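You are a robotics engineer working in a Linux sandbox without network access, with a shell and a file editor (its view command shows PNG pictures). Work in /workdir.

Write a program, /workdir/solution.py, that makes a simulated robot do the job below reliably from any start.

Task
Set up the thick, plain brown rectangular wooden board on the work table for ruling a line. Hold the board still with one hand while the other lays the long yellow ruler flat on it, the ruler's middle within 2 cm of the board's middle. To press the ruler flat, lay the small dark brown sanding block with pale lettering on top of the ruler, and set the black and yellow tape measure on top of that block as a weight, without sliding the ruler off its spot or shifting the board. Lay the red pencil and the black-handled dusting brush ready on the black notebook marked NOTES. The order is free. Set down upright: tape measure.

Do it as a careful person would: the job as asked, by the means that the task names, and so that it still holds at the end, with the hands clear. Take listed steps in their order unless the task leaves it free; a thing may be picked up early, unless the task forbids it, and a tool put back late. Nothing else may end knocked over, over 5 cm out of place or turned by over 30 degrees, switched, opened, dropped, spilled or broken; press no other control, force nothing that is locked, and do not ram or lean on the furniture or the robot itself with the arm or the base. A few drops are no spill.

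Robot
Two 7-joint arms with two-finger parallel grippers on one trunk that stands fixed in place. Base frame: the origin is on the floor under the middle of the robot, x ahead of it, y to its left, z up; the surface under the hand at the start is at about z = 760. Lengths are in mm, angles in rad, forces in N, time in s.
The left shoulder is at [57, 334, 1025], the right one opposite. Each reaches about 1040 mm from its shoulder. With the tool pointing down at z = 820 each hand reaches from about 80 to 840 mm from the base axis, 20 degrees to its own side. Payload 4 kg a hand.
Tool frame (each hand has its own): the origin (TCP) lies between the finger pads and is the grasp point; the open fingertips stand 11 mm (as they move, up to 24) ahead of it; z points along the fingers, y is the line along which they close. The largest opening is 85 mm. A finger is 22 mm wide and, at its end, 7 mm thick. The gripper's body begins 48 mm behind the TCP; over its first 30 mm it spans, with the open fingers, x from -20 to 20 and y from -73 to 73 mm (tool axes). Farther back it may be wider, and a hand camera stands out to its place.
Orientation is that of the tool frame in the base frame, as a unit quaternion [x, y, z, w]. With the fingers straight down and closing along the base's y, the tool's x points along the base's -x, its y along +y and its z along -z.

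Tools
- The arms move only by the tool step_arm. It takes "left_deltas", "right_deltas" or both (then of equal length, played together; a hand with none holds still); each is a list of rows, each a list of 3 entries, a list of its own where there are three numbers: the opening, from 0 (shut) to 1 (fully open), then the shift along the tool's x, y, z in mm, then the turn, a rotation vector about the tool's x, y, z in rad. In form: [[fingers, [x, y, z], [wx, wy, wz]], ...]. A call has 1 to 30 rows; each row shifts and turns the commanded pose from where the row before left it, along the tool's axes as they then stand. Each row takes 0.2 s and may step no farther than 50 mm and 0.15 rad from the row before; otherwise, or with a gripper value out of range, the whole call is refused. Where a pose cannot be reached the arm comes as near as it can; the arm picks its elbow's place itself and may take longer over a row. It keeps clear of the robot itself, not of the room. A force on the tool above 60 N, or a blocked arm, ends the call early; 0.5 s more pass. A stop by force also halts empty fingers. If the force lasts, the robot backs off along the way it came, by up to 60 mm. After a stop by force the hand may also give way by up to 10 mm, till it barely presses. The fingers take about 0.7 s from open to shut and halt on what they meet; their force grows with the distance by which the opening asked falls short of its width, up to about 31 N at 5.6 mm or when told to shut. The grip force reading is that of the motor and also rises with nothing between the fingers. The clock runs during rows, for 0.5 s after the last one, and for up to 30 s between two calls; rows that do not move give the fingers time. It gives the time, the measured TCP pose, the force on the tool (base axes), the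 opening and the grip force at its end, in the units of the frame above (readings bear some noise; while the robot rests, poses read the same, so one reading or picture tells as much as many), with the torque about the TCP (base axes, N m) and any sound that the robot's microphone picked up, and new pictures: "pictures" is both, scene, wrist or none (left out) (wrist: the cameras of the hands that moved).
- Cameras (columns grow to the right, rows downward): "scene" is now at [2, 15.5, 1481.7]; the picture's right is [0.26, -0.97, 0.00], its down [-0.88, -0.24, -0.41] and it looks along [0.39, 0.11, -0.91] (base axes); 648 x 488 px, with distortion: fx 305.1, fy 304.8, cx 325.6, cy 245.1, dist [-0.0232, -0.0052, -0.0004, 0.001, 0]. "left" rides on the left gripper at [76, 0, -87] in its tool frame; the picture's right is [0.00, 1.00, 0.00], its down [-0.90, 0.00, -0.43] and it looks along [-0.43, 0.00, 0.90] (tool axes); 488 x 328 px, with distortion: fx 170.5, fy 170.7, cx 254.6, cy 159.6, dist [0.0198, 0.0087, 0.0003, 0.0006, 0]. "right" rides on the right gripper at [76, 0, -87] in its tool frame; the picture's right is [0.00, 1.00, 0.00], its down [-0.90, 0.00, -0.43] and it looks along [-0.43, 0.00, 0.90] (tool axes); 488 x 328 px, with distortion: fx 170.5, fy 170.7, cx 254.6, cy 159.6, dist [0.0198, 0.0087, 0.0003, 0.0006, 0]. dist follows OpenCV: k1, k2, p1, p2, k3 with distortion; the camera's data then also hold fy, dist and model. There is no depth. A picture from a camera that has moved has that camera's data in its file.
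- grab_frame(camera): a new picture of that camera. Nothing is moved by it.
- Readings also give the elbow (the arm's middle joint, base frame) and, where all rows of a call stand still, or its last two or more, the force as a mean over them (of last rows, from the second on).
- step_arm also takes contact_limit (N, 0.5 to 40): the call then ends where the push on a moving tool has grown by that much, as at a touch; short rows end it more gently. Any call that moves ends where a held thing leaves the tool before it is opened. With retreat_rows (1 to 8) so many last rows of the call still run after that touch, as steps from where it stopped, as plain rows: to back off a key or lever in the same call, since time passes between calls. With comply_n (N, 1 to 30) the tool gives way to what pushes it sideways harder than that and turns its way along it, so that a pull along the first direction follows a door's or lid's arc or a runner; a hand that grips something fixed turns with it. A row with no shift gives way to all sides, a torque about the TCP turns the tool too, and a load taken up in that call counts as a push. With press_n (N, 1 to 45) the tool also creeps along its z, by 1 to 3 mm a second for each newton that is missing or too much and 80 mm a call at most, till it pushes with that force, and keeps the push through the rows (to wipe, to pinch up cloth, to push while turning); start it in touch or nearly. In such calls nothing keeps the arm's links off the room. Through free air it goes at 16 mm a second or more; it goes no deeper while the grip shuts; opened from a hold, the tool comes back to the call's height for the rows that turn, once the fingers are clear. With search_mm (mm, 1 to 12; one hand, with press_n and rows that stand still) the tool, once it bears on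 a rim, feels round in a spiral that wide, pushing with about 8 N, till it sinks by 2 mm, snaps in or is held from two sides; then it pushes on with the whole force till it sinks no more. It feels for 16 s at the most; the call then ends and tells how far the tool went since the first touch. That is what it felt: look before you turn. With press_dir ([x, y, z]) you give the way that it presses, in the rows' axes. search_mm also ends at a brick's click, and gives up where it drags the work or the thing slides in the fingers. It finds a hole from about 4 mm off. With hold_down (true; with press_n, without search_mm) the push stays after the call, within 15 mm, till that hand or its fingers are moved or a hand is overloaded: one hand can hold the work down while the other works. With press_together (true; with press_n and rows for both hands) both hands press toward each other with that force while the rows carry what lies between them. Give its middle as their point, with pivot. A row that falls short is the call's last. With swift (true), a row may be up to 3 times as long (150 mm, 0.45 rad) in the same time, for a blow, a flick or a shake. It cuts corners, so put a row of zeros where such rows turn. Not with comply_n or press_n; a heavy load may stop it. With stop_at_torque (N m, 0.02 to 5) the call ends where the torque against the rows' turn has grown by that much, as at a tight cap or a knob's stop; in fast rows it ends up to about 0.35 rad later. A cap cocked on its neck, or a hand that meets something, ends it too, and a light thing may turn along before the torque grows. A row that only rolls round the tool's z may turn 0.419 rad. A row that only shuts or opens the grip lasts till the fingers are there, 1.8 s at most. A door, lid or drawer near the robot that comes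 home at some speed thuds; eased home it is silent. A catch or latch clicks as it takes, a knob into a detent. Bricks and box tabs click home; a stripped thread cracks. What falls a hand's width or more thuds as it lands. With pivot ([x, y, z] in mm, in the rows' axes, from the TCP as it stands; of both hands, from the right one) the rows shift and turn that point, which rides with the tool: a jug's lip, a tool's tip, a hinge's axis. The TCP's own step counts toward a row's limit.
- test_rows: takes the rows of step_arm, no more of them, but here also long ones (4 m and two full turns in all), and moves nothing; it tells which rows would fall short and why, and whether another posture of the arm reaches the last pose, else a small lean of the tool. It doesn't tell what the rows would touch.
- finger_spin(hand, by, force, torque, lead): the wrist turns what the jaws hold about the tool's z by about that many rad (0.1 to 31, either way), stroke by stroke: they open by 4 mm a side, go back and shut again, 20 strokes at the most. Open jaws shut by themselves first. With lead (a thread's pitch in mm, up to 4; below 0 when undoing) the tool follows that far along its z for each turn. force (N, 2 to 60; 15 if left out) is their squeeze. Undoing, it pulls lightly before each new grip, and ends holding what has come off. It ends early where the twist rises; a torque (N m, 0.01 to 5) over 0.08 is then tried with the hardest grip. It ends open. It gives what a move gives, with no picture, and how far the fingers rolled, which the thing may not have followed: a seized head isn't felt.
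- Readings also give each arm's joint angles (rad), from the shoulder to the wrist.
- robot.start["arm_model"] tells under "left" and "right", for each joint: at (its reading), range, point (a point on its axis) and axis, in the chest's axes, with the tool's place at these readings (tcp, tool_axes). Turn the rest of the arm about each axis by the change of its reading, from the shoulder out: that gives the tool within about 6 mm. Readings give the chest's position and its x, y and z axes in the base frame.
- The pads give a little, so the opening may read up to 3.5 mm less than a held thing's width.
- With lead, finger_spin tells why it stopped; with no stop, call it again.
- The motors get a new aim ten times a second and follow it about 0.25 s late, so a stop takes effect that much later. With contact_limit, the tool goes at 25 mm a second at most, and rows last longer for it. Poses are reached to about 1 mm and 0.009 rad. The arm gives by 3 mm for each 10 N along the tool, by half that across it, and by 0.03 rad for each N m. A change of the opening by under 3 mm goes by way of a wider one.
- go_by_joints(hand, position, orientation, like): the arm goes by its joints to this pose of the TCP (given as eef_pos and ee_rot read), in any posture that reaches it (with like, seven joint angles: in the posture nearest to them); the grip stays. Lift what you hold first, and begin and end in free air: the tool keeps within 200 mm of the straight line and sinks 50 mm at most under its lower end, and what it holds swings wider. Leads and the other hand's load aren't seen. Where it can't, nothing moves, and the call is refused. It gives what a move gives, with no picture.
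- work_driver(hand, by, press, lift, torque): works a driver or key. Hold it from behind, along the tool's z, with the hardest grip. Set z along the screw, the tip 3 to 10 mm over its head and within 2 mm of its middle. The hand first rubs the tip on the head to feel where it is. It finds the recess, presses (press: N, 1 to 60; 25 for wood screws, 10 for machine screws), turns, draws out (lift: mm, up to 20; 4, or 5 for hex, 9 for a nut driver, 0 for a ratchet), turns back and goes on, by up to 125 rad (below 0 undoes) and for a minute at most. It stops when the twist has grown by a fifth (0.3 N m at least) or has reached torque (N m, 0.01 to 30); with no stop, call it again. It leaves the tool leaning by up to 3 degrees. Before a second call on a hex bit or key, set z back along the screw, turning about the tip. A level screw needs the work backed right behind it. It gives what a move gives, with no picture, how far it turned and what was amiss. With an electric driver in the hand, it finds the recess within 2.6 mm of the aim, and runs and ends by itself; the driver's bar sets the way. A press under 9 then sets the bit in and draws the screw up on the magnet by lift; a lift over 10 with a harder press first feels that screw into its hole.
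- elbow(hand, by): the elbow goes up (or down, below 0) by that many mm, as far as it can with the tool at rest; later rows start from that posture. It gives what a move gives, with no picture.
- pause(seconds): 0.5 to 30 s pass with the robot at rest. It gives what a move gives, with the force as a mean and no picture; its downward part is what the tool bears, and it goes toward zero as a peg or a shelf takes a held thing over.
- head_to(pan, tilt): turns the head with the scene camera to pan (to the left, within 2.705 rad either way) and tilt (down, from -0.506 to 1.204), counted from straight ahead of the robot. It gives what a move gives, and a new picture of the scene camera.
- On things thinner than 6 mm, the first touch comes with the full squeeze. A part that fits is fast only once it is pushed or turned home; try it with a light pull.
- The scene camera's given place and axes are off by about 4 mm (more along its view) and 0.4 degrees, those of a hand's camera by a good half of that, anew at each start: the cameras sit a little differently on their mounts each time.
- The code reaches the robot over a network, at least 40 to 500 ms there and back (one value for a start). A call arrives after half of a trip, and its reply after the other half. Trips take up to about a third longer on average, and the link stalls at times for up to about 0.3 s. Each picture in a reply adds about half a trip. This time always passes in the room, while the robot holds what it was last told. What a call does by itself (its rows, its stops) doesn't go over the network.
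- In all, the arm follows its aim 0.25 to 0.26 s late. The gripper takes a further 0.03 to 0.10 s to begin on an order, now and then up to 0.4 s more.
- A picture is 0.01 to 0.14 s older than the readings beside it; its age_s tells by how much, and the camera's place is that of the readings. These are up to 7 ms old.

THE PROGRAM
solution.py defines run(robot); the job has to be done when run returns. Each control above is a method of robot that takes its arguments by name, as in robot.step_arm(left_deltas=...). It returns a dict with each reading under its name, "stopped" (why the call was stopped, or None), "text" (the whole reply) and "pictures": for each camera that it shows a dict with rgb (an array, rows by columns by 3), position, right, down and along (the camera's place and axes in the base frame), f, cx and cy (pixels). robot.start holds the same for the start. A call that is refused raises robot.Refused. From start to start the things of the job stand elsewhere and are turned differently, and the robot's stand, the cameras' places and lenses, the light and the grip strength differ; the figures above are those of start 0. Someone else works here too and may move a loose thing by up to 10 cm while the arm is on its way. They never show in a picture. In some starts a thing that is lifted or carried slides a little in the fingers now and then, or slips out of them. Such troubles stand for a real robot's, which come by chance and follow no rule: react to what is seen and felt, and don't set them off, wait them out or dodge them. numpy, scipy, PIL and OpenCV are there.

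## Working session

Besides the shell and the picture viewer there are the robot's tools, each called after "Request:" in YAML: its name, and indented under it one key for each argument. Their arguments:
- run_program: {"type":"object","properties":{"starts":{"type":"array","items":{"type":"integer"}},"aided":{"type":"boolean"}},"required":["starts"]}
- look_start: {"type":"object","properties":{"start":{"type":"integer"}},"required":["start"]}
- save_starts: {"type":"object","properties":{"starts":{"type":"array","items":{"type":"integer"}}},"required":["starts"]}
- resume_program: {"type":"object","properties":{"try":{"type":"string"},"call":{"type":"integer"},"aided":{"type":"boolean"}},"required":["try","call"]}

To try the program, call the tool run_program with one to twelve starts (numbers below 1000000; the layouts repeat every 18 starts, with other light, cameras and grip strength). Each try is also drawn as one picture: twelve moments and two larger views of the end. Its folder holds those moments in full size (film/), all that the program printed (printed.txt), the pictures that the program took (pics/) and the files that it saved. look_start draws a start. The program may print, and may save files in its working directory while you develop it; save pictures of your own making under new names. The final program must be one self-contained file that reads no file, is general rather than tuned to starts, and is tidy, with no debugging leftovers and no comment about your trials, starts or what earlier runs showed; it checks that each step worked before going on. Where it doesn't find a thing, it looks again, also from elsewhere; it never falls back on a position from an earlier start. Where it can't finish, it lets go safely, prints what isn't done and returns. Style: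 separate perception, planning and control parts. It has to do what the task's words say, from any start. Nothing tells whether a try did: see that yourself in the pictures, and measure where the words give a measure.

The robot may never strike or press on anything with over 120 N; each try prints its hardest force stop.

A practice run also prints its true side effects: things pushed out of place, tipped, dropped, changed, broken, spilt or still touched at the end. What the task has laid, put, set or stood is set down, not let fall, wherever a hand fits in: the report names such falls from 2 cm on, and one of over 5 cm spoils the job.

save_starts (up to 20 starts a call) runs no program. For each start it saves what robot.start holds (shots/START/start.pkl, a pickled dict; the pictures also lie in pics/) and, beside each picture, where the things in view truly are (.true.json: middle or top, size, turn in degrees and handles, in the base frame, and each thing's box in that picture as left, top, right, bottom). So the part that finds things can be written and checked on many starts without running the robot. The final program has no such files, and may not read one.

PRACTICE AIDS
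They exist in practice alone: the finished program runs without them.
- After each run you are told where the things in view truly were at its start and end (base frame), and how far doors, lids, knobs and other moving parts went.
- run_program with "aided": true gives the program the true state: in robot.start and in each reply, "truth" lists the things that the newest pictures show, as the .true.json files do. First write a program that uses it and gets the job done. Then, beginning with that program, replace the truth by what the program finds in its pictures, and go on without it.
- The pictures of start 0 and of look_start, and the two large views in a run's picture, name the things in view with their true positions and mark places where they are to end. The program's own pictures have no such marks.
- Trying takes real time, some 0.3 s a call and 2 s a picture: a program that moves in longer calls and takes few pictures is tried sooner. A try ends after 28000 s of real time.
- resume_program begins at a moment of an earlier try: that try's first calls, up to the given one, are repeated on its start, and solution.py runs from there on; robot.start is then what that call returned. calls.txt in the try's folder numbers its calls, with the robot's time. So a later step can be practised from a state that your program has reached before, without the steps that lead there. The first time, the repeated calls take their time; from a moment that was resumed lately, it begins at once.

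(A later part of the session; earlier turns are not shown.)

```bash
cd /workdir; cat src/p1_model.py src/p3_planning.py
```

```text
"""Sets up a board for ruling a line, and lays a pencil and a brush on a notebook.

The parts are: the model of things and robot, perception, planning, control, and the job
that ties them together. Lengths are in mm, angles in rad, places in the base frame.
"""
from dataclasses import dataclass, replace
from functools import partial
from itertools import product

import cv2
import numpy as np
from scipy.ndimage import gaussian_filter1d
from scipy.sparse import csr_matrix
from scipy.sparse.csgraph import dijkstra
from scipy.spatial.transform import Rotation

# ======================================================================================
# Model: the things of the job and the robot's body
# ======================================================================================

TABLE_Z = 760.0
TRAVEL_HEIGHT = 150.0           # of empty fingers above the table; clears the tallest things on it
HANDS = ("left", "right")
SIDE = {"left": 1.0, "right": -1.0}
OTHER = {"left": "right", "right": "left"}
FULL_OPENING = 85.0
HAND_LENGTH = 310.0             # from the wrist's centre to the TCP
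UP = np.array([0.0, 0.0, 1.0])


@dataclass(frozen=True)
class Thing:
    """A thing of the job, with the size of the box around it."""
    name: str
    length: float
    width: float
    height: float


BOARD = Thing("board", 200, 120, 30)
NOTEBOOK = Thing("notebook", 210, 155, 13)
RULER = Thing("ruler", 312, 34, 3)
BLOCK = Thing("sanding block", 110, 60, 13)
TAPE = Thing("tape measure", 72, 32, 67)
PENCIL = Thing("pencil", 172, 8, 8)
BRUSH = Thing("dusting brush", 155, 22, 24)
THINGS = (BOARD, NOTEBOOK, RULER, BLOCK, TAPE, PENCIL, BRUSH)
GOES_ON = {PENCIL: NOTEBOOK, BRUSH: NOTEBOOK, RULER: BOARD, BLOCK: RULER, TAPE: BLOCK}   # in working order


def foundation(thing):
    """The thing at the bottom of the pile to which a thing belongs."""
    return foundation(GOES_ON[thing]) if thing in GOES_ON else thing


def direction(angle):
    """The level unit vector (or vectors) at this angle from the base's x."""
    return np.stack([np.cos(angle), np.sin(angle)], -1)


def wrap(angle, period=2 * np.pi):
    return (angle + period / 2) % period - period / 2


@dataclass(frozen=True, eq=False)
class Spot:
    """Where a thing lies: its middle, the way of its length, the height of its underside."""
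    thing: Thing
    xy: np.ndarray
    yaw: float
    base: float = TABLE_Z

    @property
    def top(self):
        return self.base + self.thing.height

    @property
    def axes(self):
        return direction(np.array([self.yaw, self.yaw + np.pi / 2]))

    def to_base(self, local):
        return self.xy + np.asarray(local, float) @ self.axes

    def to_local(self, xy):
        return (np.asarray(xy, float) - self.xy) @ self.axes.T

    def outline(self, step=None):
        """The corners of the footprint or, with a step, points all round it."""
        half = np.array([self.thing.length, self.thing.width]) / 2
        corners = half * np.array([[1, 1], [-1, 1], [-1, -1], [1, -1]])
        if step:
            corners = np.vstack([np.linspace(a, b, int(np.linalg.norm(b - a) / step) + 2)
                                 for a, b in zip(corners, np.roll(corners, -1, 0))])
        return self.to_base(corners)

    def corners(self, margin=0.0):
        """The eight corners of the box around the thing, widened by a margin."""
        half = np.array([self.thing.length, self.thing.width]) / 2 + margin
        return np.array([[*self.to_base(half * signs), z] for *signs, z
                         in product((-1, 1), (-1, 1), (self.base, self.top))])

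    def level_distance(self, xy):
        """How far points lie outside the footprint (negative inside)."""
        over = np.abs(self.to_local(xy)) - np.array([self.thing.length, self.thing.width]) / 2
        return np.linalg.norm(np.maximum(over, 0), axis=-1) + np.minimum(over.max(-1), 0)

    def distance(self, points):
        """How far points in space lie from the thing, which counts as solid down to the table."""
        level, above = self.level_distance(points[..., :2]), points[..., 2] - self.top
        return (np.hypot(np.maximum(level, 0), np.maximum(above, 0))
                + np.minimum(np.maximum(level, above), 0))

    def carried(self, before, after):
        """This spot, taken along by a thing that went from one spot to another."""
        return replace(self, xy=after.to_base(before.to_local(self.xy)), yaw=self.yaw + after.yaw - before.yaw,
                       base=self.base + after.base - before.base)

    def shift_from(self, other):
        """The most that a point on the thing's axis lies away from its place at another spot."""
        turn = abs(wrap(self.yaw - other.yaw, np.pi))
        return np.linalg.norm(self.xy - other.xy) + turn * min(self.thing.length / 2, 60)


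# An aim is a pose of a hand: x, y, z of the TCP, heading, tilt, roll. With no tilt and roll
# the fingers point down and the tool's -x points along the heading. A tilt turns the tool
# about the line along which the fingers close; below zero it lifts the camera's side.

def tool_axes(aim):
    """The tool's rotation matrix at an aim, or the matrices at an array of aims."""
    aim = np.asarray(aim, float)
    angles = (aim[..., [3, 5, 4]] * [1, 1, -1]).reshape(-1, 3)
    matrices = Rotation.from_euler("ZXY", angles).as_matrix() * [-1, 1, -1]
    return matrices.reshape(aim.shape[:-1] + (3, 3))


def shifted(aim, shift):
    return np.asarray(aim, float) + np.concatenate([shift, np.zeros(3)])


def carried_aim(aim, before, after):
    """An aim, taken along by a thing that went from one spot to another."""
    return np.array([*after.to_base(before.to_local(aim[:2])), aim[2], aim[3] + after.yaw - before.yaw, *aim[4:]])


def tip_length(opening):
    """How far the fingertips stand ahead of the TCP at an opening."""
    return np.interp(opening, [0, 12, 25, 38, 51, 68, 85], [24.2, 24.3, 24, 22.9, 20.6, 16.6, 10.9])


def hand_spheres(opening):
    """The hand as spheres (x, y, z, radius) in the tool frame; the first twelve are the pads."""
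    tip, half = tip_length(opening), opening / 2
    pairs = list(product((-1, 1), repeat=2))
    spheres = [(7 * i, j * (half + r), tip - back, r)
               for back, r in ((4, 4), (17, 5), (30, 6)) for i, j in pairs]
    spheres += [(7 * i, j * (half + 16), tip - 46, 14) for i, j in pairs]
    spheres += [(5 * i, j * (half / 2 + 40), -72, 15) for i, j in pairs]
    spheres += [(0, 0, -68, 24), (0, 0, -112, 40), (0, 0, -160, 41),         # palm
                (82, 0, -98, 23), (-45, 0, -100, 22),                        # camera, back box
                (60, -25, -152, 26), (60, 25, -152, 26),                     # sensor bar
                (0, 0, -210, 44), (0, 0, -260, 48), (0, 0, -HAND_LENGTH, 55)]
    return np.array(spheres, float)


def place_spheres(aim, spheres):
    """The centres of tool-frame spheres in the base frame, at an aim or an array of aims."""
    aim = np.asarray(aim, float)
    return aim[..., None, :3] + spheres[:, :3] @ np.swapaxes(tool_axes(aim), -1, -2)


def hand_at(aim, opening):
    """A hand at an aim as spheres (x, y, z, radius) in the base frame."""
    spheres = hand_spheres(opening)
    return np.column_stack([place_spheres(aim, spheres), spheres[:, 3]])


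class Arm:
    """What one arm can reach, judged by the wrist's place relative to the shoulder."""
    NEAREST, FARTHEST = 256.0, 721.0
    TWIST_LIMIT = 2.55          # of the last joint, with room for the elbow's own choice

    def __init__(self, hand, start):
        self.hand, self.side = hand, SIDE[hand]
        points = np.array(start["arm_model"][hand]["point"], float)
        chest, axes = np.array(start["chest position"]), np.array(start["chest axes"])
        self.shoulder = chest + np.array([*points[0, :2], points[1, 2]]) @ axes

    def to_wrist(self, aim):
        aim = np.asarray(aim, float)
        return aim[..., :3] - HAND_LENGTH * tool_axes(aim)[..., 2] - self.shoulder

    def azimuth(self, aim):
        wrist = self.to_wrist(aim)
        return np.arctan2(wrist[..., 1], wrist[..., 0])

    def twist(self, aim):
        """About the angle of the last joint at an aim, with the elbow up."""
        return wrap(np.pi - self.side * (np.asarray(aim)[..., 3] - self.azimuth(aim)))

    def unwound(self, aim, twist=0.0):
        """The same pose, with the full turns in its heading that put the last joint near twist."""
        aim = np.array(aim, float)
        wanted = self.azimuth(aim) + self.side * (np.pi - twist)
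        aim[..., 3] = wanted + wrap(aim[..., 3] - wanted)
        return aim

    def within_reach(self, aim):
        """The aim, moved level toward or away from the shoulder if it is out of reach."""
        wrist = self.to_wrist(aim)
        radius = np.linalg.norm(wrist[:2])
        least = np.sqrt(max(self.NEAREST ** 2 - wrist[2] ** 2, 150.0 ** 2))
        most = np.sqrt(self.FARTHEST ** 2 - wrist[2] ** 2)
        return shifted(aim, [*(wrist[:2] * (np.clip(radius, least, most) / radius - 1)), 0])

    def overlook(self, aim, spot):
        """An aim above another from which the hand's camera sees a spot and its surroundings."""
        z = tool_axes(aim)[:, 2]
        rise = max(TABLE_Z + TRAVEL_HEIGHT - spot.base, 120, 0.6 * spot.thing.length)
        return self.within_reach(shifted(aim, z * rise / z[2]))

    def rest_aim(self):
        """Where the hand waits, clear of the work and of the head's view of it."""
        azimuth = self.side * 1.0
        return self.unwound([*(self.shoulder[:2] + 330 * direction(azimuth)), TABLE_Z + 290, azimuth + np.pi, 0, 0])

    def route(self, start, goal):
        """Waypoints for the empty hand: up over all things, across and down, all within reach."""
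        goal = self.unwound(goal)
        ends = [shifted(aim, max(0, TABLE_Z + TRAVEL_HEIGHT + 24 - aim[2]) * UP) for aim in (start, goal)]
        return [self.within_reach(aim) for aim in np.linspace(*ends, 9)] + [goal]

    def strain(self, aim):
        """A cost for being near the arm's limits; infinite beyond them."""
        stretch, twist = np.linalg.norm(self.to_wrist(aim), axis=-1), np.abs(self.twist(aim))
        room = np.minimum(stretch - self.NEAREST, self.FARTHEST - stretch)
        cost = np.maximum(0, 1 - room / 25) * 0.4 + 0.1 * twist + np.maximum(0, twist - 1.9)
        return np.where((room < 0) | (twist > self.TWIST_LIMIT), np.inf, cost)


def body_spheres(reading, arms):
    """Both arms with their hands as spheres (x, y, z, radius) in the base frame."""
    spheres = []
    for hand, arm in arms.items():
        axes = Rotation.from_quat(reading[f"{hand}_ee_rot"]).as_matrix()
        own = hand_spheres(reading[f"{hand}_width"])
        pivots = np.array([(14 * i, 16 * j, -66, 9) for i, j in product((-1, 1), repeat=2)])
        knuckles = np.linspace(own[8:12] + [0, 0, -16, 2], pivots, 5).reshape(-1, 4)
        own = np.vstack([own, (own[:16] + own[4:20]) / 2, knuckles])
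        own[:, :3] = reading[f"{hand}_eef_pos"] + own[:, :3] @ axes.T
        wrist, elbow = reading[f"{hand}_eef_pos"] - HAND_LENGTH * axes[:, 2], reading[f"{hand}_elbow"]
        joints = [wrist, elbow, arm.shoulder, arm.shoulder - 300 * UP]
        links = np.vstack([np.linspace(a, b, 9) for a, b in zip(joints, joints[1:])])
        spheres += [own + [0, 0, 0, 2], np.column_stack([links, np.full(len(links), 62.0)])]
    return np.vstack(spheres)


# ======================================================================================
# Planning: grasps, places, the hold on the board, and paths
# ======================================================================================

COLUMN = Thing("arm's column", 110, 110, 400)
PAD_HALF_WIDTH = 11.0
FAST, CAREFUL, SLOW = (46.0, 0.14), (26.0, 0.08), (15.0, 0.04)      # the most a row shifts and turns


@dataclass(frozen=True)
class Style:
    """How a thing may be gripped and carried."""
    width: float                # between the pads, when held
    opening: float              # on the way down
    tips: float                 # height of the fingertips above its underside
    pinch: float                # height at which the pads meet it
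    offsets: tuple              # places along its length
    most_tilt: float
    round: bool = False         # may be gripped at any angle about its length
    clearance: float = 17.0     # under it while it is carried
    pace: tuple = CAREFUL


STYLES = {
    RULER: Style(34, 44, -2.0, 2, (0, -20, 20, -40, 40, -60, 60), 0.65, clearance=24, pace=SLOW),
    BLOCK: Style(60, 79, 1.5, 7, (0, -15, 15, -30, 30), 0.9),
    TAPE: Style(32, 58, 20, 34, (0,), 0.9),
    PENCIL: Style(8, 26, 0.4, 4, (0, -20, 20, -40, 40, -60, 60), 0.8),
    BRUSH: Style(20, 40, 2.0, 12, (0, -15, 15, -30, 30, -45, 45), 0.95, round=True),
}


@dataclass(frozen=True)
class Grasp:
    """How a hand holds a thing: its turn against the thing's length, its lean, its offset."""
    hand: str
    thing: Thing
    turn: float
    tilt: float
    roll: float
    along: float

    def aim(self, spot):
        """The hand's aim while the held thing is at this spot."""
        style = STYLES[self.thing]
        aim = np.array([0, 0, 0, spot.yaw + self.turn, self.tilt, self.roll])
        x, _, z = tool_axes(aim).T
        aim[2] = spot.base + style.tips + self.tip_depth(style.width)
        ahead = (aim[2] - spot.base - style.pinch) / -z[2]
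        ahead = min(ahead, tip_length(style.width) - 2)
        aside = (spot.base + style.pinch - aim[2] - ahead * z[2]) / x[2] if abs(x[2]) > 0.05 else 0
        pinch = ahead * z + np.clip(aside, -8, 8) * x
        aim[:2] = spot.to_base([self.along, 0]) - pinch[:2]
        return aim

    def resembles(self, other):
        return ((self.hand, self.thing, self.turn, self.along) == (other.hand, other.thing, other.turn, other.along)
                and abs(self.tilt - other.tilt) < 0.2)

    def tip_depth(self, opening):
        """How far the fingers' lowest corner is below the TCP at an opening."""
        x, y, z = np.abs(tool_axes([0, 0, 0, 0, self.tilt, self.roll])[2])
        return tip_length(opening) * z + PAD_HALF_WIDTH * x + (opening / 2 + 7) * y

    def spot(self, aim):
        """Where the held thing is while the hand is at this aim."""
        at_origin = Spot(self.thing, np.zeros(2), aim[3] - self.turn, 0.0)
        shift = aim[:3] - self.aim(at_origin)[:3]
        return replace(at_origin, xy=shift[:2], base=shift[2])


@dataclass(frozen=True, eq=False)
class Transfer:
    """A way to take a thing elsewhere."""
    cost: float
    grasp: Grasp
    target: Spot
    hold: np.ndarray = None     # the aim at which the other hand presses on the board meanwhile


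def sphere_gaps(centres, radii, others):
    """The least gap between each of some sets of spheres and a set of others (x, y, z, radius)."""
    apart = np.linalg.norm(centres[..., None, :] - others[:, :3], axis=-1)
    return (apart - radii[:, None] - others[:, 3]).min((-2, -1), initial=np.inf)


class Planner:
< truncated lines 344-377 >
...stance(centres) for spot in obstacles], 0) - spheres[:, 3]
            heights = centres[..., 2] - spheres[:, 3] - TABLE_Z
            sunk = np.maximum(0, self.terrain.solid[self.terrain.index(centres[..., :2])] - heights)
            costs[able] += (np.maximum(0, 10 - gaps.min(1)) ** 2 / 25 + sunk[:, 12:].mean(1) / 30
                            + np.maximum(0, 28 - heights[:, 12:].min(1)) ** 2 / 100)
        return costs

    def grasp_options(self, spot):
        """The feasible grasps of a thing with their costs, cheapest first."""
        style, options = STYLES[spot.thing], []
        tilts = [t for t in np.arange(-12, 7) * 0.08 if abs(t) <= style.most_tilt]
        rolls = (0, -0.15, 0.15, -0.3, 0.3) if style.round else (0,)
        for hand in HANDS:
            grasps = [Grasp(hand, spot.thing, *values) for values in product((0, np.pi), tilts, rolls, style.offsets)]
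            costs = self.aim_costs(hand, [g.aim(spot) for g in grasps], style.opening, self.obstacles(spot.thing))
            options += [(cost + 1.5 * abs(g.tilt) + 5 * abs(g.roll) + abs(g.along) / 30
                         + 0.4 * sum(g.resembles(other) for other in self.failed), g)
                        for cost, g in zip(costs, grasps) if np.isfinite(cost)]
        return sorted(options, key=lambda option: option[0])

    def place_options(self, grasp, spot, targets):
        """The feasible ones of the (cost, spot) targets for a thing held at a spot, cheapest first."""
        if not targets:
            return []
        arm = self.arms[grasp.hand]
        below = [thing for thing, other in self.spots.items() if other.top <= targets[0][1].base + 1]
        aims = np.array([grasp.aim(target) for _, target in targets])
        costs = self.aim_costs(grasp.hand, aims, STYLES[grasp.thing].opening, self.obstacles(grasp.thing, *below))
        costs += np.abs(arm.unwound(aims)[:, 3] - arm.unwound(grasp.aim(spot))[3]) * grasp.thing.length / 700
        options = [(cost + extra, target) for cost, (extra, target) in zip(costs, targets) if np.isfinite(cost)]
        return sorted(options, key=lambda option: option[0])

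    def transfers(self, thing, targets, count=8):
        """The best ways to take a thing to one of the targets, cheapest first."""
        spot, best = self.spots[thing], []
        for pick_cost, grasp in self.grasp_options(spot):
            if len(best) >= count and pick_cost > best[count - 1].cost:
                break
            best += [Transfer(pick_cost + place_cost, grasp, target)
                     for place_cost, target in self.place_options(grasp, spot, targets)[:2]]
            best.sort(key=lambda transfer: transfer.cost)
        return best[:count]

    def crowding(self, spot, room, *leave_out):
        """A cost for a thing lying nearer than room to others that stand higher than its base."""
        outline = np.vstack([spot.outline(step=10), spot.xy])
        gaps = [other.level_distance(outline).min() for other in self.obstacles(spot.thing, *leave_out)
                if other.top > spot.base + 1]
        gap = min(gaps, default=np.inf)
        return 3 * max(0, 1 - gap / room) ** 2 + (50 if gap < 6 else 0)

    def targets(self, thing):
        """The spots at which the job would have a thing, with their costs."""
        below, targets = self.spots[GOES_ON[thing]], []
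        for turn in np.arange(24) * np.pi / 12:
            spot, askew = Spot(thing, below.xy, below.yaw + turn, below.top), abs(wrap(turn, np.pi))
            if below.thing is not NOTEBOOK:
                targets.append((1.5 * askew + self.crowding(spot, 60), spot))
                continue
            for across in (-45, -27, 0, 27, 45):        # leaves room for a second thing
                beside = replace(spot, xy=spot.to_base([0, across]))
                overhang = max(0, below.level_distance(beside.outline()).max() + 8)
                targets.append((overhang / 6 + askew / 2 + abs(abs(across) - 27) / 25 + self.crowding(beside, 35), beside))
        return targets

    def parking(self, thing, near):
        """Spots on the bare table where a thing is out of the way, with their costs."""
        targets = []
        free = (cv2.dilate(self.terrain.heights(), self.terrain.disc(30)) == 0) & (self.terrain.depth(self.terrain.cells) > 35)
        for *offset, yaw in product(*[np.arange(-450, 451, 50)] * 2, np.arange(8) * np.pi / 4):
            spot = Spot(thing, near + offset, yaw)
            if free[self.terrain.index(spot.outline(step=20))].all():
                targets.append((np.hypot(*offset) / 200 + 3 * self.crowding(spot, 90), spot))
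        return sorted(targets, key=lambda target: target[0])[:150]

    def with_hold(self, transfer):
        """The transfer, with the best aims at which the free hand can press on the board meanwhile."""
        board, grasp, hand = self.spots[BOARD], transfer.grasp, OTHER[transfer.grasp.hand]
        rulers = [self.spots[RULER], transfer.target]
        points = board.to_base(list(product((-80, -55, -28, 0, 28, 55, 80), (-43, -22, 0, 22, 43))))
        points = points[(np.minimum(*(ruler.level_distance(points) for ruler in rulers)) > 20)
                        & (self.terrain.depth(points) > 20)]
        leans = [(0, 0)] + [pair for a in (-0.6, -0.45, -0.3, 0.3, 0.45, 0.6) for pair in ((a, 0), (0, a))]
        aims = np.array([[*xy, board.top, heading, *lean] for xy, heading, lean
                         in product(points, np.arange(12) * np.pi / 6, leans)]).reshape(-1, 6)
        if not len(aims):
            return []
        axes = tool_axes(aims)
        aims[:, :3] -= tip_length(0) * axes[:, :, 2]
        aims[:, 2] += PAD_HALF_WIDTH * np.abs(axes[:, 2, 0]) + 7 * np.abs(axes[:, 2, 1])
        lifted = [replace(ruler, base=ruler.base + 45) for ruler in rulers]
        costs = self.aim_costs(hand, aims, 0, self.obstacles(BOARD, RULER) + lifted)
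        aims, costs = aims[costs < 6], costs[costs < 6]
        own = hand_spheres(0)[8:]
        centres, gaps = place_spheres(aims, own), np.full(len(aims), np.inf)
        for ruler, height in product(rulers, (0, 60, 120, 180)):
            laying = hand_at(shifted(grasp.aim(ruler), height * UP), STYLES[RULER].opening)[8:]
            gaps = np.minimum(gaps, sphere_gaps(centres, own[:, 3], laying))
        wrists = aims[:, :2] - HAND_LENGTH * tool_axes(aims)[:, :2, 2]
        on_own_side = self.arms[hand].side * (wrists[:, 1] - board.xy[1])
        in_the_way = (aims[:, :2] - board.xy) @ (rulers[0].xy - board.xy) / (np.linalg.norm(rulers[0].xy - board.xy) + 50)
        costs += (np.maximum(0, 55 - gaps) ** 2 / 300 + np.abs(aims[:, 4]) + 1.5 * np.abs(aims[:, 5])
                  + np.maximum(0, 60 - on_own_side) / 50 + np.maximum(0, 220 - wrists[:, 0]) / 100 + in_the_way / 150)
        return [replace(transfer, cost=transfer.cost + costs[i], hold=aims[i])
                for i in np.argsort(costs)[:3] if gaps[i] > 15]

    def plans(self, thing, to_its_place):
        """The ways to bring a thing to its place, cheapest first, and after them those to put it aside."""
        if to_its_place:
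            transfers = self.transfers(thing, self.targets(thing))
            if thing is RULER:
                transfers = [held for transfer in transfers for held in self.with_hold(transfer)]
            yield from sorted(transfers, key=lambda transfer: transfer.cost)
        yield from self.transfers(thing, self.parking(thing, self.spots[foundation(thing)].xy))

    def ways(self, transfer):
        """The main aims through which a transfer takes each hand that has a part in it."""
        hand, spot = transfer.grasp.hand, self.spots[transfer.grasp.thing]
        arm, other = self.arms[hand], self.arms[OTHER[hand]]
        pick, place = (arm.unwound(transfer.grasp.aim(end)) for end in (spot, transfer.target))
        ways = {hand: [arm.overlook(pick, spot), pick, *arm.route(pick, place)]}
        if transfer.hold is not None:
            hold = other.unwound(transfer.hold)
            ways[other.hand] = [other.overlook(hold, self.spots[BOARD]), hold]
        return ways

    def viewpoints(self, spot, present):
        """The (hand, aim) from which a hand's camera sees a spot, easiest first from the present aims."""
        options = []
        for (hand, arm), turn, tilt in product(self.arms.items(), np.arange(4) * np.pi / 2, (0, -0.3, -0.6)):
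            aim = arm.unwound([*spot.xy, spot.base + 24, spot.yaw + turn, tilt, 0])
            overlook = arm.overlook(aim, spot)
            astray = np.linalg.norm(np.cross(overlook[:3] - aim[:3], tool_axes(aim)[:, 2]))
            way = np.linalg.norm((overlook - present[hand])[:4] * [1, 1, 1, 150])
            twist = max(0, abs(arm.twist(overlook)) - 2)
            options.append((astray / 60 + abs(tilt) + way / 800 + 5 * twist, hand, overlook))
        return [option[1:] for option in sorted(options, key=lambda option: option[0])[:6]]


class LowPath:
    """Finds a way for a held thing that stays just above the table, so that a slip does no harm."""
    GRID, TURN_STEP, ROOM = 20.0, 0.2, 260.0    # of the search, and how far it looks to the sides
    MARGIN, WIDE_MARGIN = 10.0, 34.0            # that must be kept, and that is kept if possible

    def __init__(self, planner, grasp, start, target, holder=None):
        self.arm, self.terrain, self.style = planner.arms[grasp.hand], planner.terrain, STYLES[grasp.thing]
        self.start, self.goal, self.holder = np.array(start), self.arm.unwound(grasp.aim(target)), holder
        self.lever = max(grasp.thing.length / 2, 80)
        self.lowest = self.goal[2] - target.base + TABLE_Z + self.style.clearance
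        outline = np.vstack([target.xy, target.outline(step=20)])
        underside = np.column_stack([outline, np.full(len(outline), target.base)]) - self.goal[:3]
        self.probes = np.vstack([np.column_stack([underside @ tool_axes(self.goal), np.zeros(len(outline))]),
                                 hand_spheres(self.style.width)])       # the first is the thing's middle
        heights = self.terrain.heights()
        for aim in (self.start, self.goal):
            self.clear_around(heights, aim)
        for spot in planner.obstacles(grasp.thing):
            covered = spot.level_distance(self.terrain.cells) < self.terrain.CELL / 2
            heights[covered] = np.maximum(heights[covered], spot.top - TABLE_Z)
        self.reaches = np.ceil(self.probes[:, 3] / self.terrain.CELL).astype(int)
        self.maps = {margin: np.array([cv2.dilate(heights, self.terrain.disc(reach * self.terrain.CELL + margin))
                                       for reach in range(self.reaches.max() + 1)])
                     for margin in (self.MARGIN, self.WIDE_MARGIN)}

    def clear_around(self, heights, aim):
        """Caps the terrain's bounds where the hand and its thing are known to fit."""
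        for centre, radius in zip(place_spheres(aim, self.probes), self.probes[:, 3]):
            under = np.linalg.norm(self.terrain.cells - centre[:2], axis=-1) < radius + self.MARGIN + 18
            heights[under] = np.minimum(heights[under], max(0, centre[2] - radius - TABLE_Z))

    def aims_at(self, states, margin):
        """The lowest aims at states (x, y, heading) at which all is clear by a margin."""
        aims = np.tile(self.goal, (len(states), 1))
        aims[:, [0, 1, 3]], aims[:, 2] = states, 0
        centres = place_spheres(aims, self.probes)
        ground = self.maps[margin][(self.reaches, *self.terrain.index(centres[..., :2]))]
        aims[:, 2] = TABLE_Z + self.style.clearance + (ground + self.probes[:, 3] - centres[..., 2]).max(1)
        return aims

    def costs(self, states):
        """For each state the cost of a millimetre of way, and the hand's height."""
        aims, wide = (self.aims_at(states, margin) for margin in (self.MARGIN, self.WIDE_MARGIN))
        centres = place_spheres(aims, self.probes)
        inside = self.terrain.depth(centres[:, 0, :2])
        costs = (1 + np.maximum(0, aims[:, 2] - self.lowest) / 14 + (wide[:, 2] - aims[:, 2]) / 50
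                 + np.clip(75 - inside, 0, None) ** 2 / 500 + np.minimum(2 * self.arm.strain(aims), 500))
        if self.holder is not None:
            close = np.linalg.norm(aims[:, :2] - self.holder[0, :2], axis=1) < 330
            gaps = sphere_gaps(np.float32(centres[close]), self.probes[:, 3], np.float32(self.holder))
            costs[close] += np.maximum(0, 30 - gaps) ** 2 / 30
        return costs, aims[:, 2]

    def cheapest_states(self):
        """The cheapest way through a grid of states, from the start to the goal."""
        start, goal = self.start[[0, 1, 3]], self.goal[[0, 1, 3]]
        axes = [start[i] + self.GRID * np.arange((min(0, goal[i] - start[i]) - self.ROOM) // self.GRID,
                                                 (max(0, goal[i] - start[i]) + self.ROOM) // self.GRID) for i in (0, 1)]
        axes.append(np.linspace(start[2], goal[2], int(abs(goal[2] - start[2]) / self.TURN_STEP) + 2))
        states = np.stack(np.meshgrid(*axes, indexing="ij"), -1)
        numbers, states = np.arange(states.size // 3).reshape(states.shape[:3]), states.reshape(-1, 3)
        costs, heights = np.concatenate([self.costs(states[i:i + 1500]) for i in range(0, len(states), 1500)], 1)
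        pairs = []
        for step in product((-1, 0, 1), (-1, 0, 1), (0, 1)):
            here, there = ([slice(max(0, sign * s), n + min(0, sign * s)) for s, n in zip(step, numbers.shape)]
                           for sign in (-1, 1))
            pairs.append([numbers[tuple(here)].ravel(), numbers[tuple(there)].ravel()])
        a, b = np.concatenate(pairs, 1)
        scale = np.array([1, 1, self.lever])
        weights = (np.linalg.norm((states[a] - states[b]) * scale, axis=1) * (costs[a] + costs[b]) / 2
                   + np.abs(heights[a] - heights[b]) + 1e-3)
        first, last = (np.linalg.norm((states - end) * scale, axis=1).argmin() for end in (start, goal))
        _, before = dijkstra(csr_matrix((weights, (a, b))), indices=first, return_predecessors=True)
        way = [last]
        while before[way[-1]] >= 0:
            way.append(before[way[-1]])
        return np.vstack([start, states[way[-2:0:-1]], goal])

    def waypoints(self):
        """Aims straight up from the start, smoothly across, and down to just above the goal."""
        states = self.cheapest_states()
        marks = np.append(0, np.cumsum(np.linalg.norm(np.diff(states, axis=0) * [1, 1, self.lever], axis=1) + 1e-6))
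        at = np.linspace(0, marks[-1], int(marks[-1] / 5) + 2)
        states = np.column_stack([np.interp(at, marks, column) for column in states.T])
        states = gaussian_filter1d(np.pad(states, ((12, 12), (0, 0)), "reflect", reflect_type="odd"), 3, axis=0)[12:-12]
        aims = self.aims_at(states, self.MARGIN)
        aims[:, 2] = (aims[:, 2] - 0.7 * np.maximum(0, np.abs(at[:, None] - at) - 8)).max(1)
        return [*aims, shifted(self.goal, self.style.clearance * UP)]
```

```bash
cd /workdir; cat src/p4_control.py src/p5_job.py
```

```text
# ======================================================================================
# Control: moving the hands, feeling for contact, taking pictures
# ======================================================================================

MOST_ROWS = 30


class Rig:
    """The robot's controls, with the latest readings and what each hand was last told."""

    def __init__(self, robot):
        self.robot, self.reading = robot, robot.start
        self.arms = {hand: Arm(hand, robot.start) for hand in HANDS}
        self.aims = {hand: self.measured(hand) for hand in HANDS}
        self.openings = {hand: FULL_OPENING for hand in HANDS}

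    def call(self, control, **arguments):
        reply = getattr(self.robot, control)(**arguments)
        self.reading = {**self.reading, **reply}
        return reply

    def joints(self, hand):
        return np.array(self.reading[f"{hand}_joint angles"])

    def measured(self, hand):
        axes = Rotation.from_quat(self.reading[f"{hand}_ee_rot"]).as_matrix()
        heading, roll, tilt = Rotation.from_matrix(axes * [-1, 1, -1]).as_euler("ZXY")
        return self.arms[hand].unwound([*self.reading[f"{hand}_eef_pos"], heading, -tilt, roll], self.joints(hand)[6])

    def is_at(self, hand, aim):
        measured = self.measured(hand)
        turn = Rotation.from_matrix(tool_axes(measured).T @ tool_axes(aim)).magnitude()
        return np.linalg.norm(measured[:3] - aim[:3]) < 15 and turn < 0.08

    def width(self, hand):
        return self.reading[f"{hand}_width"]

    def rows(self, hand, aims):
        """The rows that take the commanded pose through these aims."""
        aims = np.array([self.aims[hand], *aims])
        axes = tool_axes(aims)
        grip = float(np.clip(self.openings[hand] / FULL_OPENING, 0, 1))
        return [[grip, (axes[i].T @ (aims[i + 1, :3] - aims[i, :3])).tolist(),
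                 Rotation.from_matrix(axes[i].T @ axes[i + 1]).as_rotvec().tolist()]
                for i in range(len(aims) - 1)]

    def steps(self, hand, waypoints, pace):
        """Aims along the waypoints, one for each row, that start and end gently."""
        points = np.array([self.aims[hand], *waypoints])
        legs = np.diff(points, axis=0)
        lengths = np.maximum(np.linalg.norm(legs[:, :3], axis=1) / pace[0], np.abs(legs[:, 3:]).sum(1) / pace[1])
        marks = np.append(0, np.cumsum(lengths + 1e-9))
        speeds = np.ones(int(np.ceil(marks[-1])) + (marks[-1] > 1))
        speeds[[0, -1]] = 0.5 if len(speeds) > 1 else 1
        at = np.cumsum(speeds) / speeds.sum() * marks[-1]
        return list(np.column_stack([np.interp(at, marks, column) for column in points.T]))

    def can_follow(self, hand, waypoints):
        """Whether the arm gets through these waypoints from where it is."""
        aims = self.steps(hand, waypoints, FAST)
        aims = aims[::-1][::len(aims) // MOST_ROWS + 1][::-1]
        try:
            reply = self.robot.test_rows(**{f"{hand}_deltas": self.rows(hand, aims)})
        except self.robot.Refused:
            return False
        return f"{hand} hand would fall short" not in reply

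    def step(self, hand, aims, **options):
        """One call with a row for each aim. Tells whether the hand got to the last one."""
        reply = self.call("step_arm", **{f"{hand}_deltas": self.rows(hand, aims)}, **options)
        self.aims[hand] = np.array(aims[-1])
        if reply["stopped"] or any(key.startswith(f"{hand} hand out of reach") for key in reply):
            self.aims[hand] = self.measured(hand)
        return not reply["stopped"] and self.is_at(hand, aims[-1])

    def play(self, hand, aims, **options):
        return all(self.step(hand, part, **options) for part in np.array_split(aims, -(-len(aims) // MOST_ROWS)))

    def follow(self, hand, waypoints, pace=FAST, **options):
        return self.play(hand, self.steps(hand, waypoints, pace), **options)

    def change_posture(self, hand, aim, joints):
        """Goes to an aim high in free air by the joints, in the posture nearest to the given one."""
        self.call("go_by_joints", hand=hand, position=aim[:3].tolist(), like=list(joints),
                  orientation=Rotation.from_matrix(tool_axes(aim)).as_quat().tolist())
        self.aims[hand] = self.measured(hand)

    def trimmed(self, hand, aim):
        """The aim to command so that the hand, as it now deviates, gets to this one."""
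        most = np.array([6, 6, 6, 0.03, 0.03, 0.03])
        return aim + np.clip(self.aims[hand] - self.measured(hand), -most, most)

    def feel_down(self, hand, aim, margin, depth):
        """Goes to a margin above an aim, and creeps down to a depth below it, until the hand touches.

        Gives how far above the aim it stopped, or None if it met nothing."""
        near = shifted(aim, margin * UP)
        if self.follow(hand, [near], (5.0, 0.03), contact_limit=5):
            near = self.trimmed(hand, near)
            if self.play(hand, [shifted(near, -down * UP) for down in np.arange(margin + depth)], contact_limit=3):
                return None
        return self.measured(hand)[2] - aim[2]

    def set_fingers(self, hand, opening):
        self.openings[hand] = opening
        self.step(hand, [self.aims[hand]])
        return self.width(hand)

    def press_down(self, hand, force):
        """Presses straight down, and keeps pressing until the hand is moved."""
        down = tool_axes(self.aims[hand]).T @ -UP
        self.step(hand, [self.aims[hand]] * 8, press_n=force, press_dir=down.tolist(), hold_down=True)
        self.aims[hand] = self.measured(hand)

    def bearing(self, hand):
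        """The force with which a hand presses down."""
        return self.call("pause", seconds=0.5)[f"{hand}_mean force"][2]

    def turn_head(self, pan, tilt):
        self.call("head_to", pan=pan, tilt=tilt)

    def view(self, camera):
        picture = self.call("grab_frame", camera=camera)["pictures"][camera]
        return View(picture, body_spheres(self.reading, self.arms))


# ======================================================================================
# The job: look, take, carry, set down, check, and try again after a setback
# ======================================================================================

HEAD_POSES = ((0.15, 0.95), (-0.4, 1.0), (0.7, 1.0), (0.1, 1.2))    # pan and tilt
GOOD_FIT, POOR_FIT = 0.76, 0.62     # of a sighting: what is believed at first, and at last
HOLDING_FORCE = 10.0
MOST_TRIES = 25                     # for each thing


class Setback(Exception):
    """A step did not work out; the job goes on from what is found afterwards."""


def require(condition, complaint):
    if not condition:
        raise Setback(complaint)


class Job:
    def __init__(self, robot):
        self.robot, self.rig, self.scene = robot, Rig(robot), Scene()
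        self.terrain = self.planner = None
        self.grasp = None           # of the thing that is in a hand
        self.holder = None          # the hand that presses on the board
        self.doubted = []           # things whose spots need a close look
        self.postures = {}          # each arm's joint angles at rest
        self.tries = dict.fromkeys(THINGS, 0)

    # Looking

    def view(self, camera):
        view = self.rig.view(camera)
        self.terrain.clear_up(view, self.scene.spots.values())
        return view

    def convincing(self, sighting):
        """Whether to believe a sighting; the bar sinks each time that the thing was not found."""
        misses = sum(spot.thing is sighting.spot.thing for spot in self.scene.refuted)
        return sighting.seen > 0.45 and sighting.fit > max(GOOD_FIT - 0.035 * misses, POOR_FIT)

    def update(self, view, *things):
        """Updates the spots of the things that a view shows well, and gives those things."""
        found = []
        for thing in things:
            sighting = self.scene.nearby(view, thing)
            if self.convincing(sighting):
                self.scene.settle(sighting.spot)
                found.append(thing)
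        return found

    def survey(self):
        """Finds all things with the head's camera, from another side if some are not in view."""
        self.rest(*HANDS)
        best, views = {}, []
        for pose in HEAD_POSES:
            self.rig.turn_head(*pose)
            views.append(self.rig.view("scene"))
            for thing in THINGS:
                if thing not in best or best[thing].score < POOR_FIT:
                    sightings = [self.scene.anywhere(views[-1], thing), best.get(thing)]
                    best[thing] = max(filter(None, sightings), key=lambda sighting: sighting.score)
                    self.scene.spots[thing] = best[thing].spot
            if min(sighting.score for sighting in best.values()) >= POOR_FIT:
                break
        self.terrain = Terrain(views[0], self.scene.spots.values())
        self.planner = Planner(self.rig.arms, self.scene, self.terrain)

    def inspect(self, thing):
        """Looks from close by at a thing and what lies on it. Tells whether it is there."""
        spot = self.scene.spots[thing]
        for hand, aim in self.planner.viewpoints(spot, self.rig.aims):
            self.rest(OTHER[hand])
            if self.rig.can_follow(hand, self.rig.arms[hand].route(self.rig.aims[hand], aim)):
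                self.travel(hand, aim)
                return thing in self.update(self.view(hand), thing, *self.scene.riders(thing))
        return False

    def find(self, thing):
        """Finds a thing whose spot is in doubt: where it was, or else wherever the head sees it."""
        for pose in (None, *HEAD_POSES):
            if pose:
                self.scene.refuted.append(self.scene.spots[thing])
                self.rest(*HANDS)
                self.rig.turn_head(*pose)
                self.scene.spots[thing] = self.scene.anywhere(self.view("scene"), thing).spot
            if self.inspect(thing):
                self.doubted.remove(thing)
                return
        raise Setback(f"the {thing.name} is not to be found")

    def confirm(self, camera, spot, tolerance):
        """Requires a close look to show a thing near a spot, and gives where it is."""
        if spot.thing not in self.update(self.view(camera), spot.thing):
            self.doubted.append(spot.thing)
            raise Setback(f"the {spot.thing.name} is not where it was")
        now = self.scene.spots[spot.thing]
        require(now.shift_from(spot) < tolerance, f"the {spot.thing.name} has moved")
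        return now

    def confirm_destination(self, thing):
        """Requires that the thing under the loaded hand has stayed, as far as the cameras see past the load."""
        hand, before = self.grasp.hand, self.scene.spots[thing]
        for camera in (hand, "scene"):
            sighting = self.scene.nearby(self.view(camera), thing, [self.grasp.spot(self.rig.measured(hand))])
            if sighting.seen > 0.25 and sighting.fit > GOOD_FIT:
                moved = sighting.spot.shift_from(before) > 30
                if moved or camera == hand:
                    self.scene.settle(sighting.spot)
                if moved:
                    self.doubted.append(thing)
                    raise Setback(f"the {thing.name} has moved")
                return

    def review(self):
        """Checks the finished work with the head's camera, and doubts what looks otherwise."""
        self.rest(*HANDS)
        self.rig.turn_head(*HEAD_POSES[0])
        view = self.view("scene")
        for thing, spot in self.scene.spots.items():
            sighting = self.scene.nearby(view, thing)
            if sighting.fit < POOR_FIT or sighting.spot.shift_from(spot) > 25:
                self.doubted.append(thing)

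    # Moving an empty hand

    def travel(self, hand, aim):
        rig = self.rig
        rig.openings[hand] = FULL_OPENING
        require(rig.follow(hand, rig.arms[hand].route(rig.aims[hand], aim)), f"the {hand} hand did not get through")

    def rest(self, *hands):
        """Takes hands to their rest, and untwists an arm that has come into an odd posture."""
        rig = self.rig
        for hand in hands:
            aim = rig.arms[hand].rest_aim()
            if not rig.is_at(hand, aim):
                rig.openings[hand] = FULL_OPENING
                rig.follow(hand, rig.arms[hand].route(rig.aims[hand], aim))
                usual = self.postures.setdefault(hand, rig.joints(hand))
                if rig.aims[hand][2] > aim[2] - 60 and np.abs(rig.joints(hand) - usual).max() > 2.3:
                    rig.change_posture(hand, aim, usual)

    def withdraw(self, hand):
        """Lifts a hand straight off whatever it is at."""
        rig = self.rig
        way = [shifted(rig.aims[hand], height * UP) for height in (10, 55)]
        if rig.aims[hand][2] < TABLE_Z + TRAVEL_HEIGHT:
            rig.follow(hand, [way[0], rig.arms[hand].within_reach(way[1])], CAREFUL)

    # Holding the board

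    def hold_board(self, aim):
        """Presses on the board with the closed fingertips of the hand that the aim is for."""
        rig, hand, planned = self.rig, self.holder, self.scene.spots[BOARD]
        self.travel(hand, rig.arms[hand].overlook(aim, planned))
        board = self.confirm(hand, planned, 30)
        aim = rig.arms[hand].unwound(carried_aim(aim, planned, board))
        rig.openings[hand] = 0
        require(rig.follow(hand, [rig.arms[hand].within_reach(shifted(aim, 35 * UP))]), "the board is out of reach")
        touch = rig.feel_down(hand, aim, 6, 8)
        if touch is None or abs(touch) > 5:
            self.doubted.append(BOARD)
            raise Setback("the fingers did not meet the board")
        rig.press_down(hand, HOLDING_FORCE)
        self.require_hold()
        self.update(self.view(hand), BOARD)
        require(self.scene.spots[BOARD].shift_from(board) < 12, "the board has moved")

    def require_hold(self):
        require(self.rig.bearing(self.holder) > HOLDING_FORCE / 2, "the board is not held")

    def release_board(self):
        if self.holder:
            self.withdraw(self.holder)
            self.holder = None

    # Taking a thing elsewhere

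    def choose(self, thing):
        """The best transfer for a thing that the arms can follow: to its place, or else aside."""
        wanted = thing in GOES_ON and (GOES_ON[thing] not in GOES_ON or self.planner.in_place(GOES_ON[thing]))
        for transfer in self.planner.plans(thing, wanted):
            ways = self.planner.ways(transfer)
            self.rest(*map(OTHER.get, ways))
            if all(self.rig.can_follow(hand, self.rig.arms[hand].route(self.rig.aims[hand], way[0]) + way)
                   for hand, way in ways.items()):
                return transfer
        self.doubted.append(thing)
        raise Setback(f"there is no way to move the {thing.name}")

    def approach(self, grasp):
        """Brings the opened fingers just over a thing, looking twice on the way. Gives the grasp's aim."""
        rig, hand, thing = self.rig, grasp.hand, grasp.thing
        arm, style, spot = rig.arms[hand], STYLES[thing], self.scene.spots[thing]
        self.travel(hand, arm.overlook(grasp.aim(spot), spot))
        spot = self.confirm(hand, spot, 30)
        rig.openings[hand] = style.opening
        low = arm.within_reach(shifted(arm.unwound(grasp.aim(spot)), (thing.height - style.tips + 28) * UP))
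        require(rig.follow(hand, [low]), f"the {thing.name} is out of reach")
        closer = self.scene.nearby(self.view(hand), thing).spot
        if closer.shift_from(spot) > 12:
            self.doubted.append(thing)
            raise Setback(f"the {thing.name} has moved")
        self.scene.settle(closer)
        return arm.unwound(grasp.aim(self.scene.spots[thing]))

    def take(self, grasp):
        """Grips a thing, after feeling with the fingertips for the ground beside it."""
        rig, hand, thing, style = self.rig, grasp.hand, grasp.thing, STYLES[grasp.thing]
        aim = self.approach(grasp)
        self.planner.failed.append(grasp)
        self.doubted.append(thing)
        if thing is TAPE:
            require(rig.follow(hand, [aim], (5.0, 0.03), contact_limit=4), f"the fingers met the {thing.name}")
        else:
            above = style.tips + grasp.tip_depth(style.width) - grasp.tip_depth(style.opening)
            touch = rig.feel_down(hand, shifted(aim, -above * UP), 5, 5)
            require(touch is None or touch < max(5, thing.height - 4), f"the fingers met the {thing.name}")
            rig.play(hand, [shifted(rig.aims[hand], (above + (4 if touch is None else 0)) * UP)])
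        width = rig.set_fingers(hand, 0)
        if not style.width - 5 < width < style.width + 4:
            rig.set_fingers(hand, style.opening)
            raise Setback(f"the fingers did not close on the {thing.name}")
        self.planner.failed.pop()
        self.grasp = grasp

    def require_grip(self):
        """Notes where the held thing is, and opens the hand if it has slipped out."""
        grasp, style = self.grasp, STYLES[self.grasp.thing]
        spot = grasp.spot(self.rig.measured(grasp.hand))
        self.scene.spots[grasp.thing] = replace(spot, base=float(self.scene.level(grasp.thing, spot.xy)))
        if self.rig.width(grasp.hand) < style.width - 5:
            self.grasp = None
            self.rig.set_fingers(grasp.hand, style.opening)
            raise Setback(f"the {grasp.thing.name} slipped out of the fingers")

    def carry(self, target):
        rig, hand = self.rig, self.grasp.hand
        holder = hand_at(rig.aims[self.holder], 0) if self.holder else None
        way = LowPath(self.planner, self.grasp, rig.aims[hand], target, holder).waypoints()
        arrived = rig.follow(hand, way, STYLES[self.grasp.thing].pace)
        self.require_grip()
        require(arrived, f"the {hand} hand did not get through")

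    def set_down(self, target):
        """Lowers the held thing until it bears on what is under it, and lets go."""
        rig, grasp, style = self.rig, self.grasp, STYLES[self.grasp.thing]
        aim = shifted(rig.arms[grasp.hand].unwound(grasp.aim(target)), max(0, -style.tips) * UP)
        touch = rig.feel_down(grasp.hand, aim, 12, 8)
        self.require_grip()
        if touch is None:
            self.doubted += [foundation(grasp.thing), GOES_ON[grasp.thing]]
            raise Setback(f"nothing bears the {grasp.thing.name}")
        self.let_go()
        self.scene.spots[grasp.thing] = target

    def let_go(self):
        hand, style = self.grasp.hand, STYLES[self.grasp.thing]
        self.grasp = None
        self.rig.set_fingers(hand, min(style.opening, style.width + 16))
        self.withdraw(hand)

    def bring(self, thing):
        """Takes a thing to its place (or aside), and looks at how it and its pile lie afterwards."""
        transfer = self.choose(thing)
        hand, target = transfer.grasp.hand, transfer.target
        base = self.scene.spots[foundation(thing)] if target.base > TABLE_Z else None
        if transfer.hold is not None:
            self.holder = OTHER[hand]
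            self.hold_board(transfer.hold)
        self.take(transfer.grasp)
        self.carry(self.scene.following(target, base))
        if base:
            self.confirm_destination(base.thing)
        target = self.scene.following(target, base)
        if self.holder:
            self.require_hold()
        self.set_down(target)
        self.travel(hand, self.rig.arms[hand].overlook(transfer.grasp.aim(target), base or target))
        pile = [base.thing, *self.scene.riders(base.thing)] if base else [thing]
        if thing in self.update(self.view(hand), *pile):
            self.doubted.remove(thing)
        self.clear_hands()

    # Recovering

    def put_aside(self):
        """Sets the held thing down on the bare table, or failing that right where it is."""
        grasp, rig = self.grasp, self.rig
        try:
            here = grasp.spot(rig.measured(grasp.hand))
            options = self.planner.place_options(grasp, here, self.planner.parking(grasp.thing, here.xy))
            require(options, f"there is no room for the {grasp.thing.name}")
            self.carry(options[0][1])
            self.set_down(options[0][1])
        except (Setback, self.robot.Refused):
            if self.grasp:
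                depth = rig.measured(grasp.hand)[2] - TABLE_Z
                rig.follow(grasp.hand, [shifted(rig.aims[grasp.hand], -depth * UP)], (3.0, 0.03), contact_limit=3)
                self.let_go()

    def clear_hands(self):
        """Leaves both hands empty and off the work."""
        if self.grasp:
            self.put_aside()
        for hand in HANDS:
            if hand != self.holder:
                self.withdraw(hand)
        self.release_board()

    # The whole

    def next_step(self):
        """The next thing that needs attention and what to do with it, or None."""
        for thing in self.doubted:
            if self.tries[thing] < MOST_TRIES:
                return thing, self.find
        for thing, below in GOES_ON.items():
            ready = below not in GOES_ON or self.planner.in_place(below)
            if ready and not self.planner.in_place(thing):
                top = [thing, *self.scene.riders(thing)][-1]
                if self.tries[top] < MOST_TRIES and not {top, below} & set(self.doubted):
                    return top, self.bring
        return None

    def work(self):
        """Takes step after step until nothing is left that can be done."""
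        while step := self.next_step():
            thing, action = step
            try:
                self.tries[thing] += action == self.bring
                action(thing)
            except (Setback, self.robot.Refused) as setback:
                print(f"Setback: {setback}.")
                self.tries[thing] += 3 * (action == self.find)
                self.clear_hands()
            self.doubted = list(dict.fromkeys(self.doubted))

    def run(self):
        self.survey()
        for _ in range(3):
            self.work()
            self.review()
            if not self.doubted:
                break
        self.work()
        self.rest(*HANDS)
        undone = [thing for thing in GOES_ON if thing in self.doubted or not self.planner.in_place(thing)]
        for thing in undone:
            print(f"Not done: the {thing.name} is not seen to lie on the {GOES_ON[thing].name}.")
        if not undone:
            print("Done.")


def run(robot):
    Job(robot).run()
```

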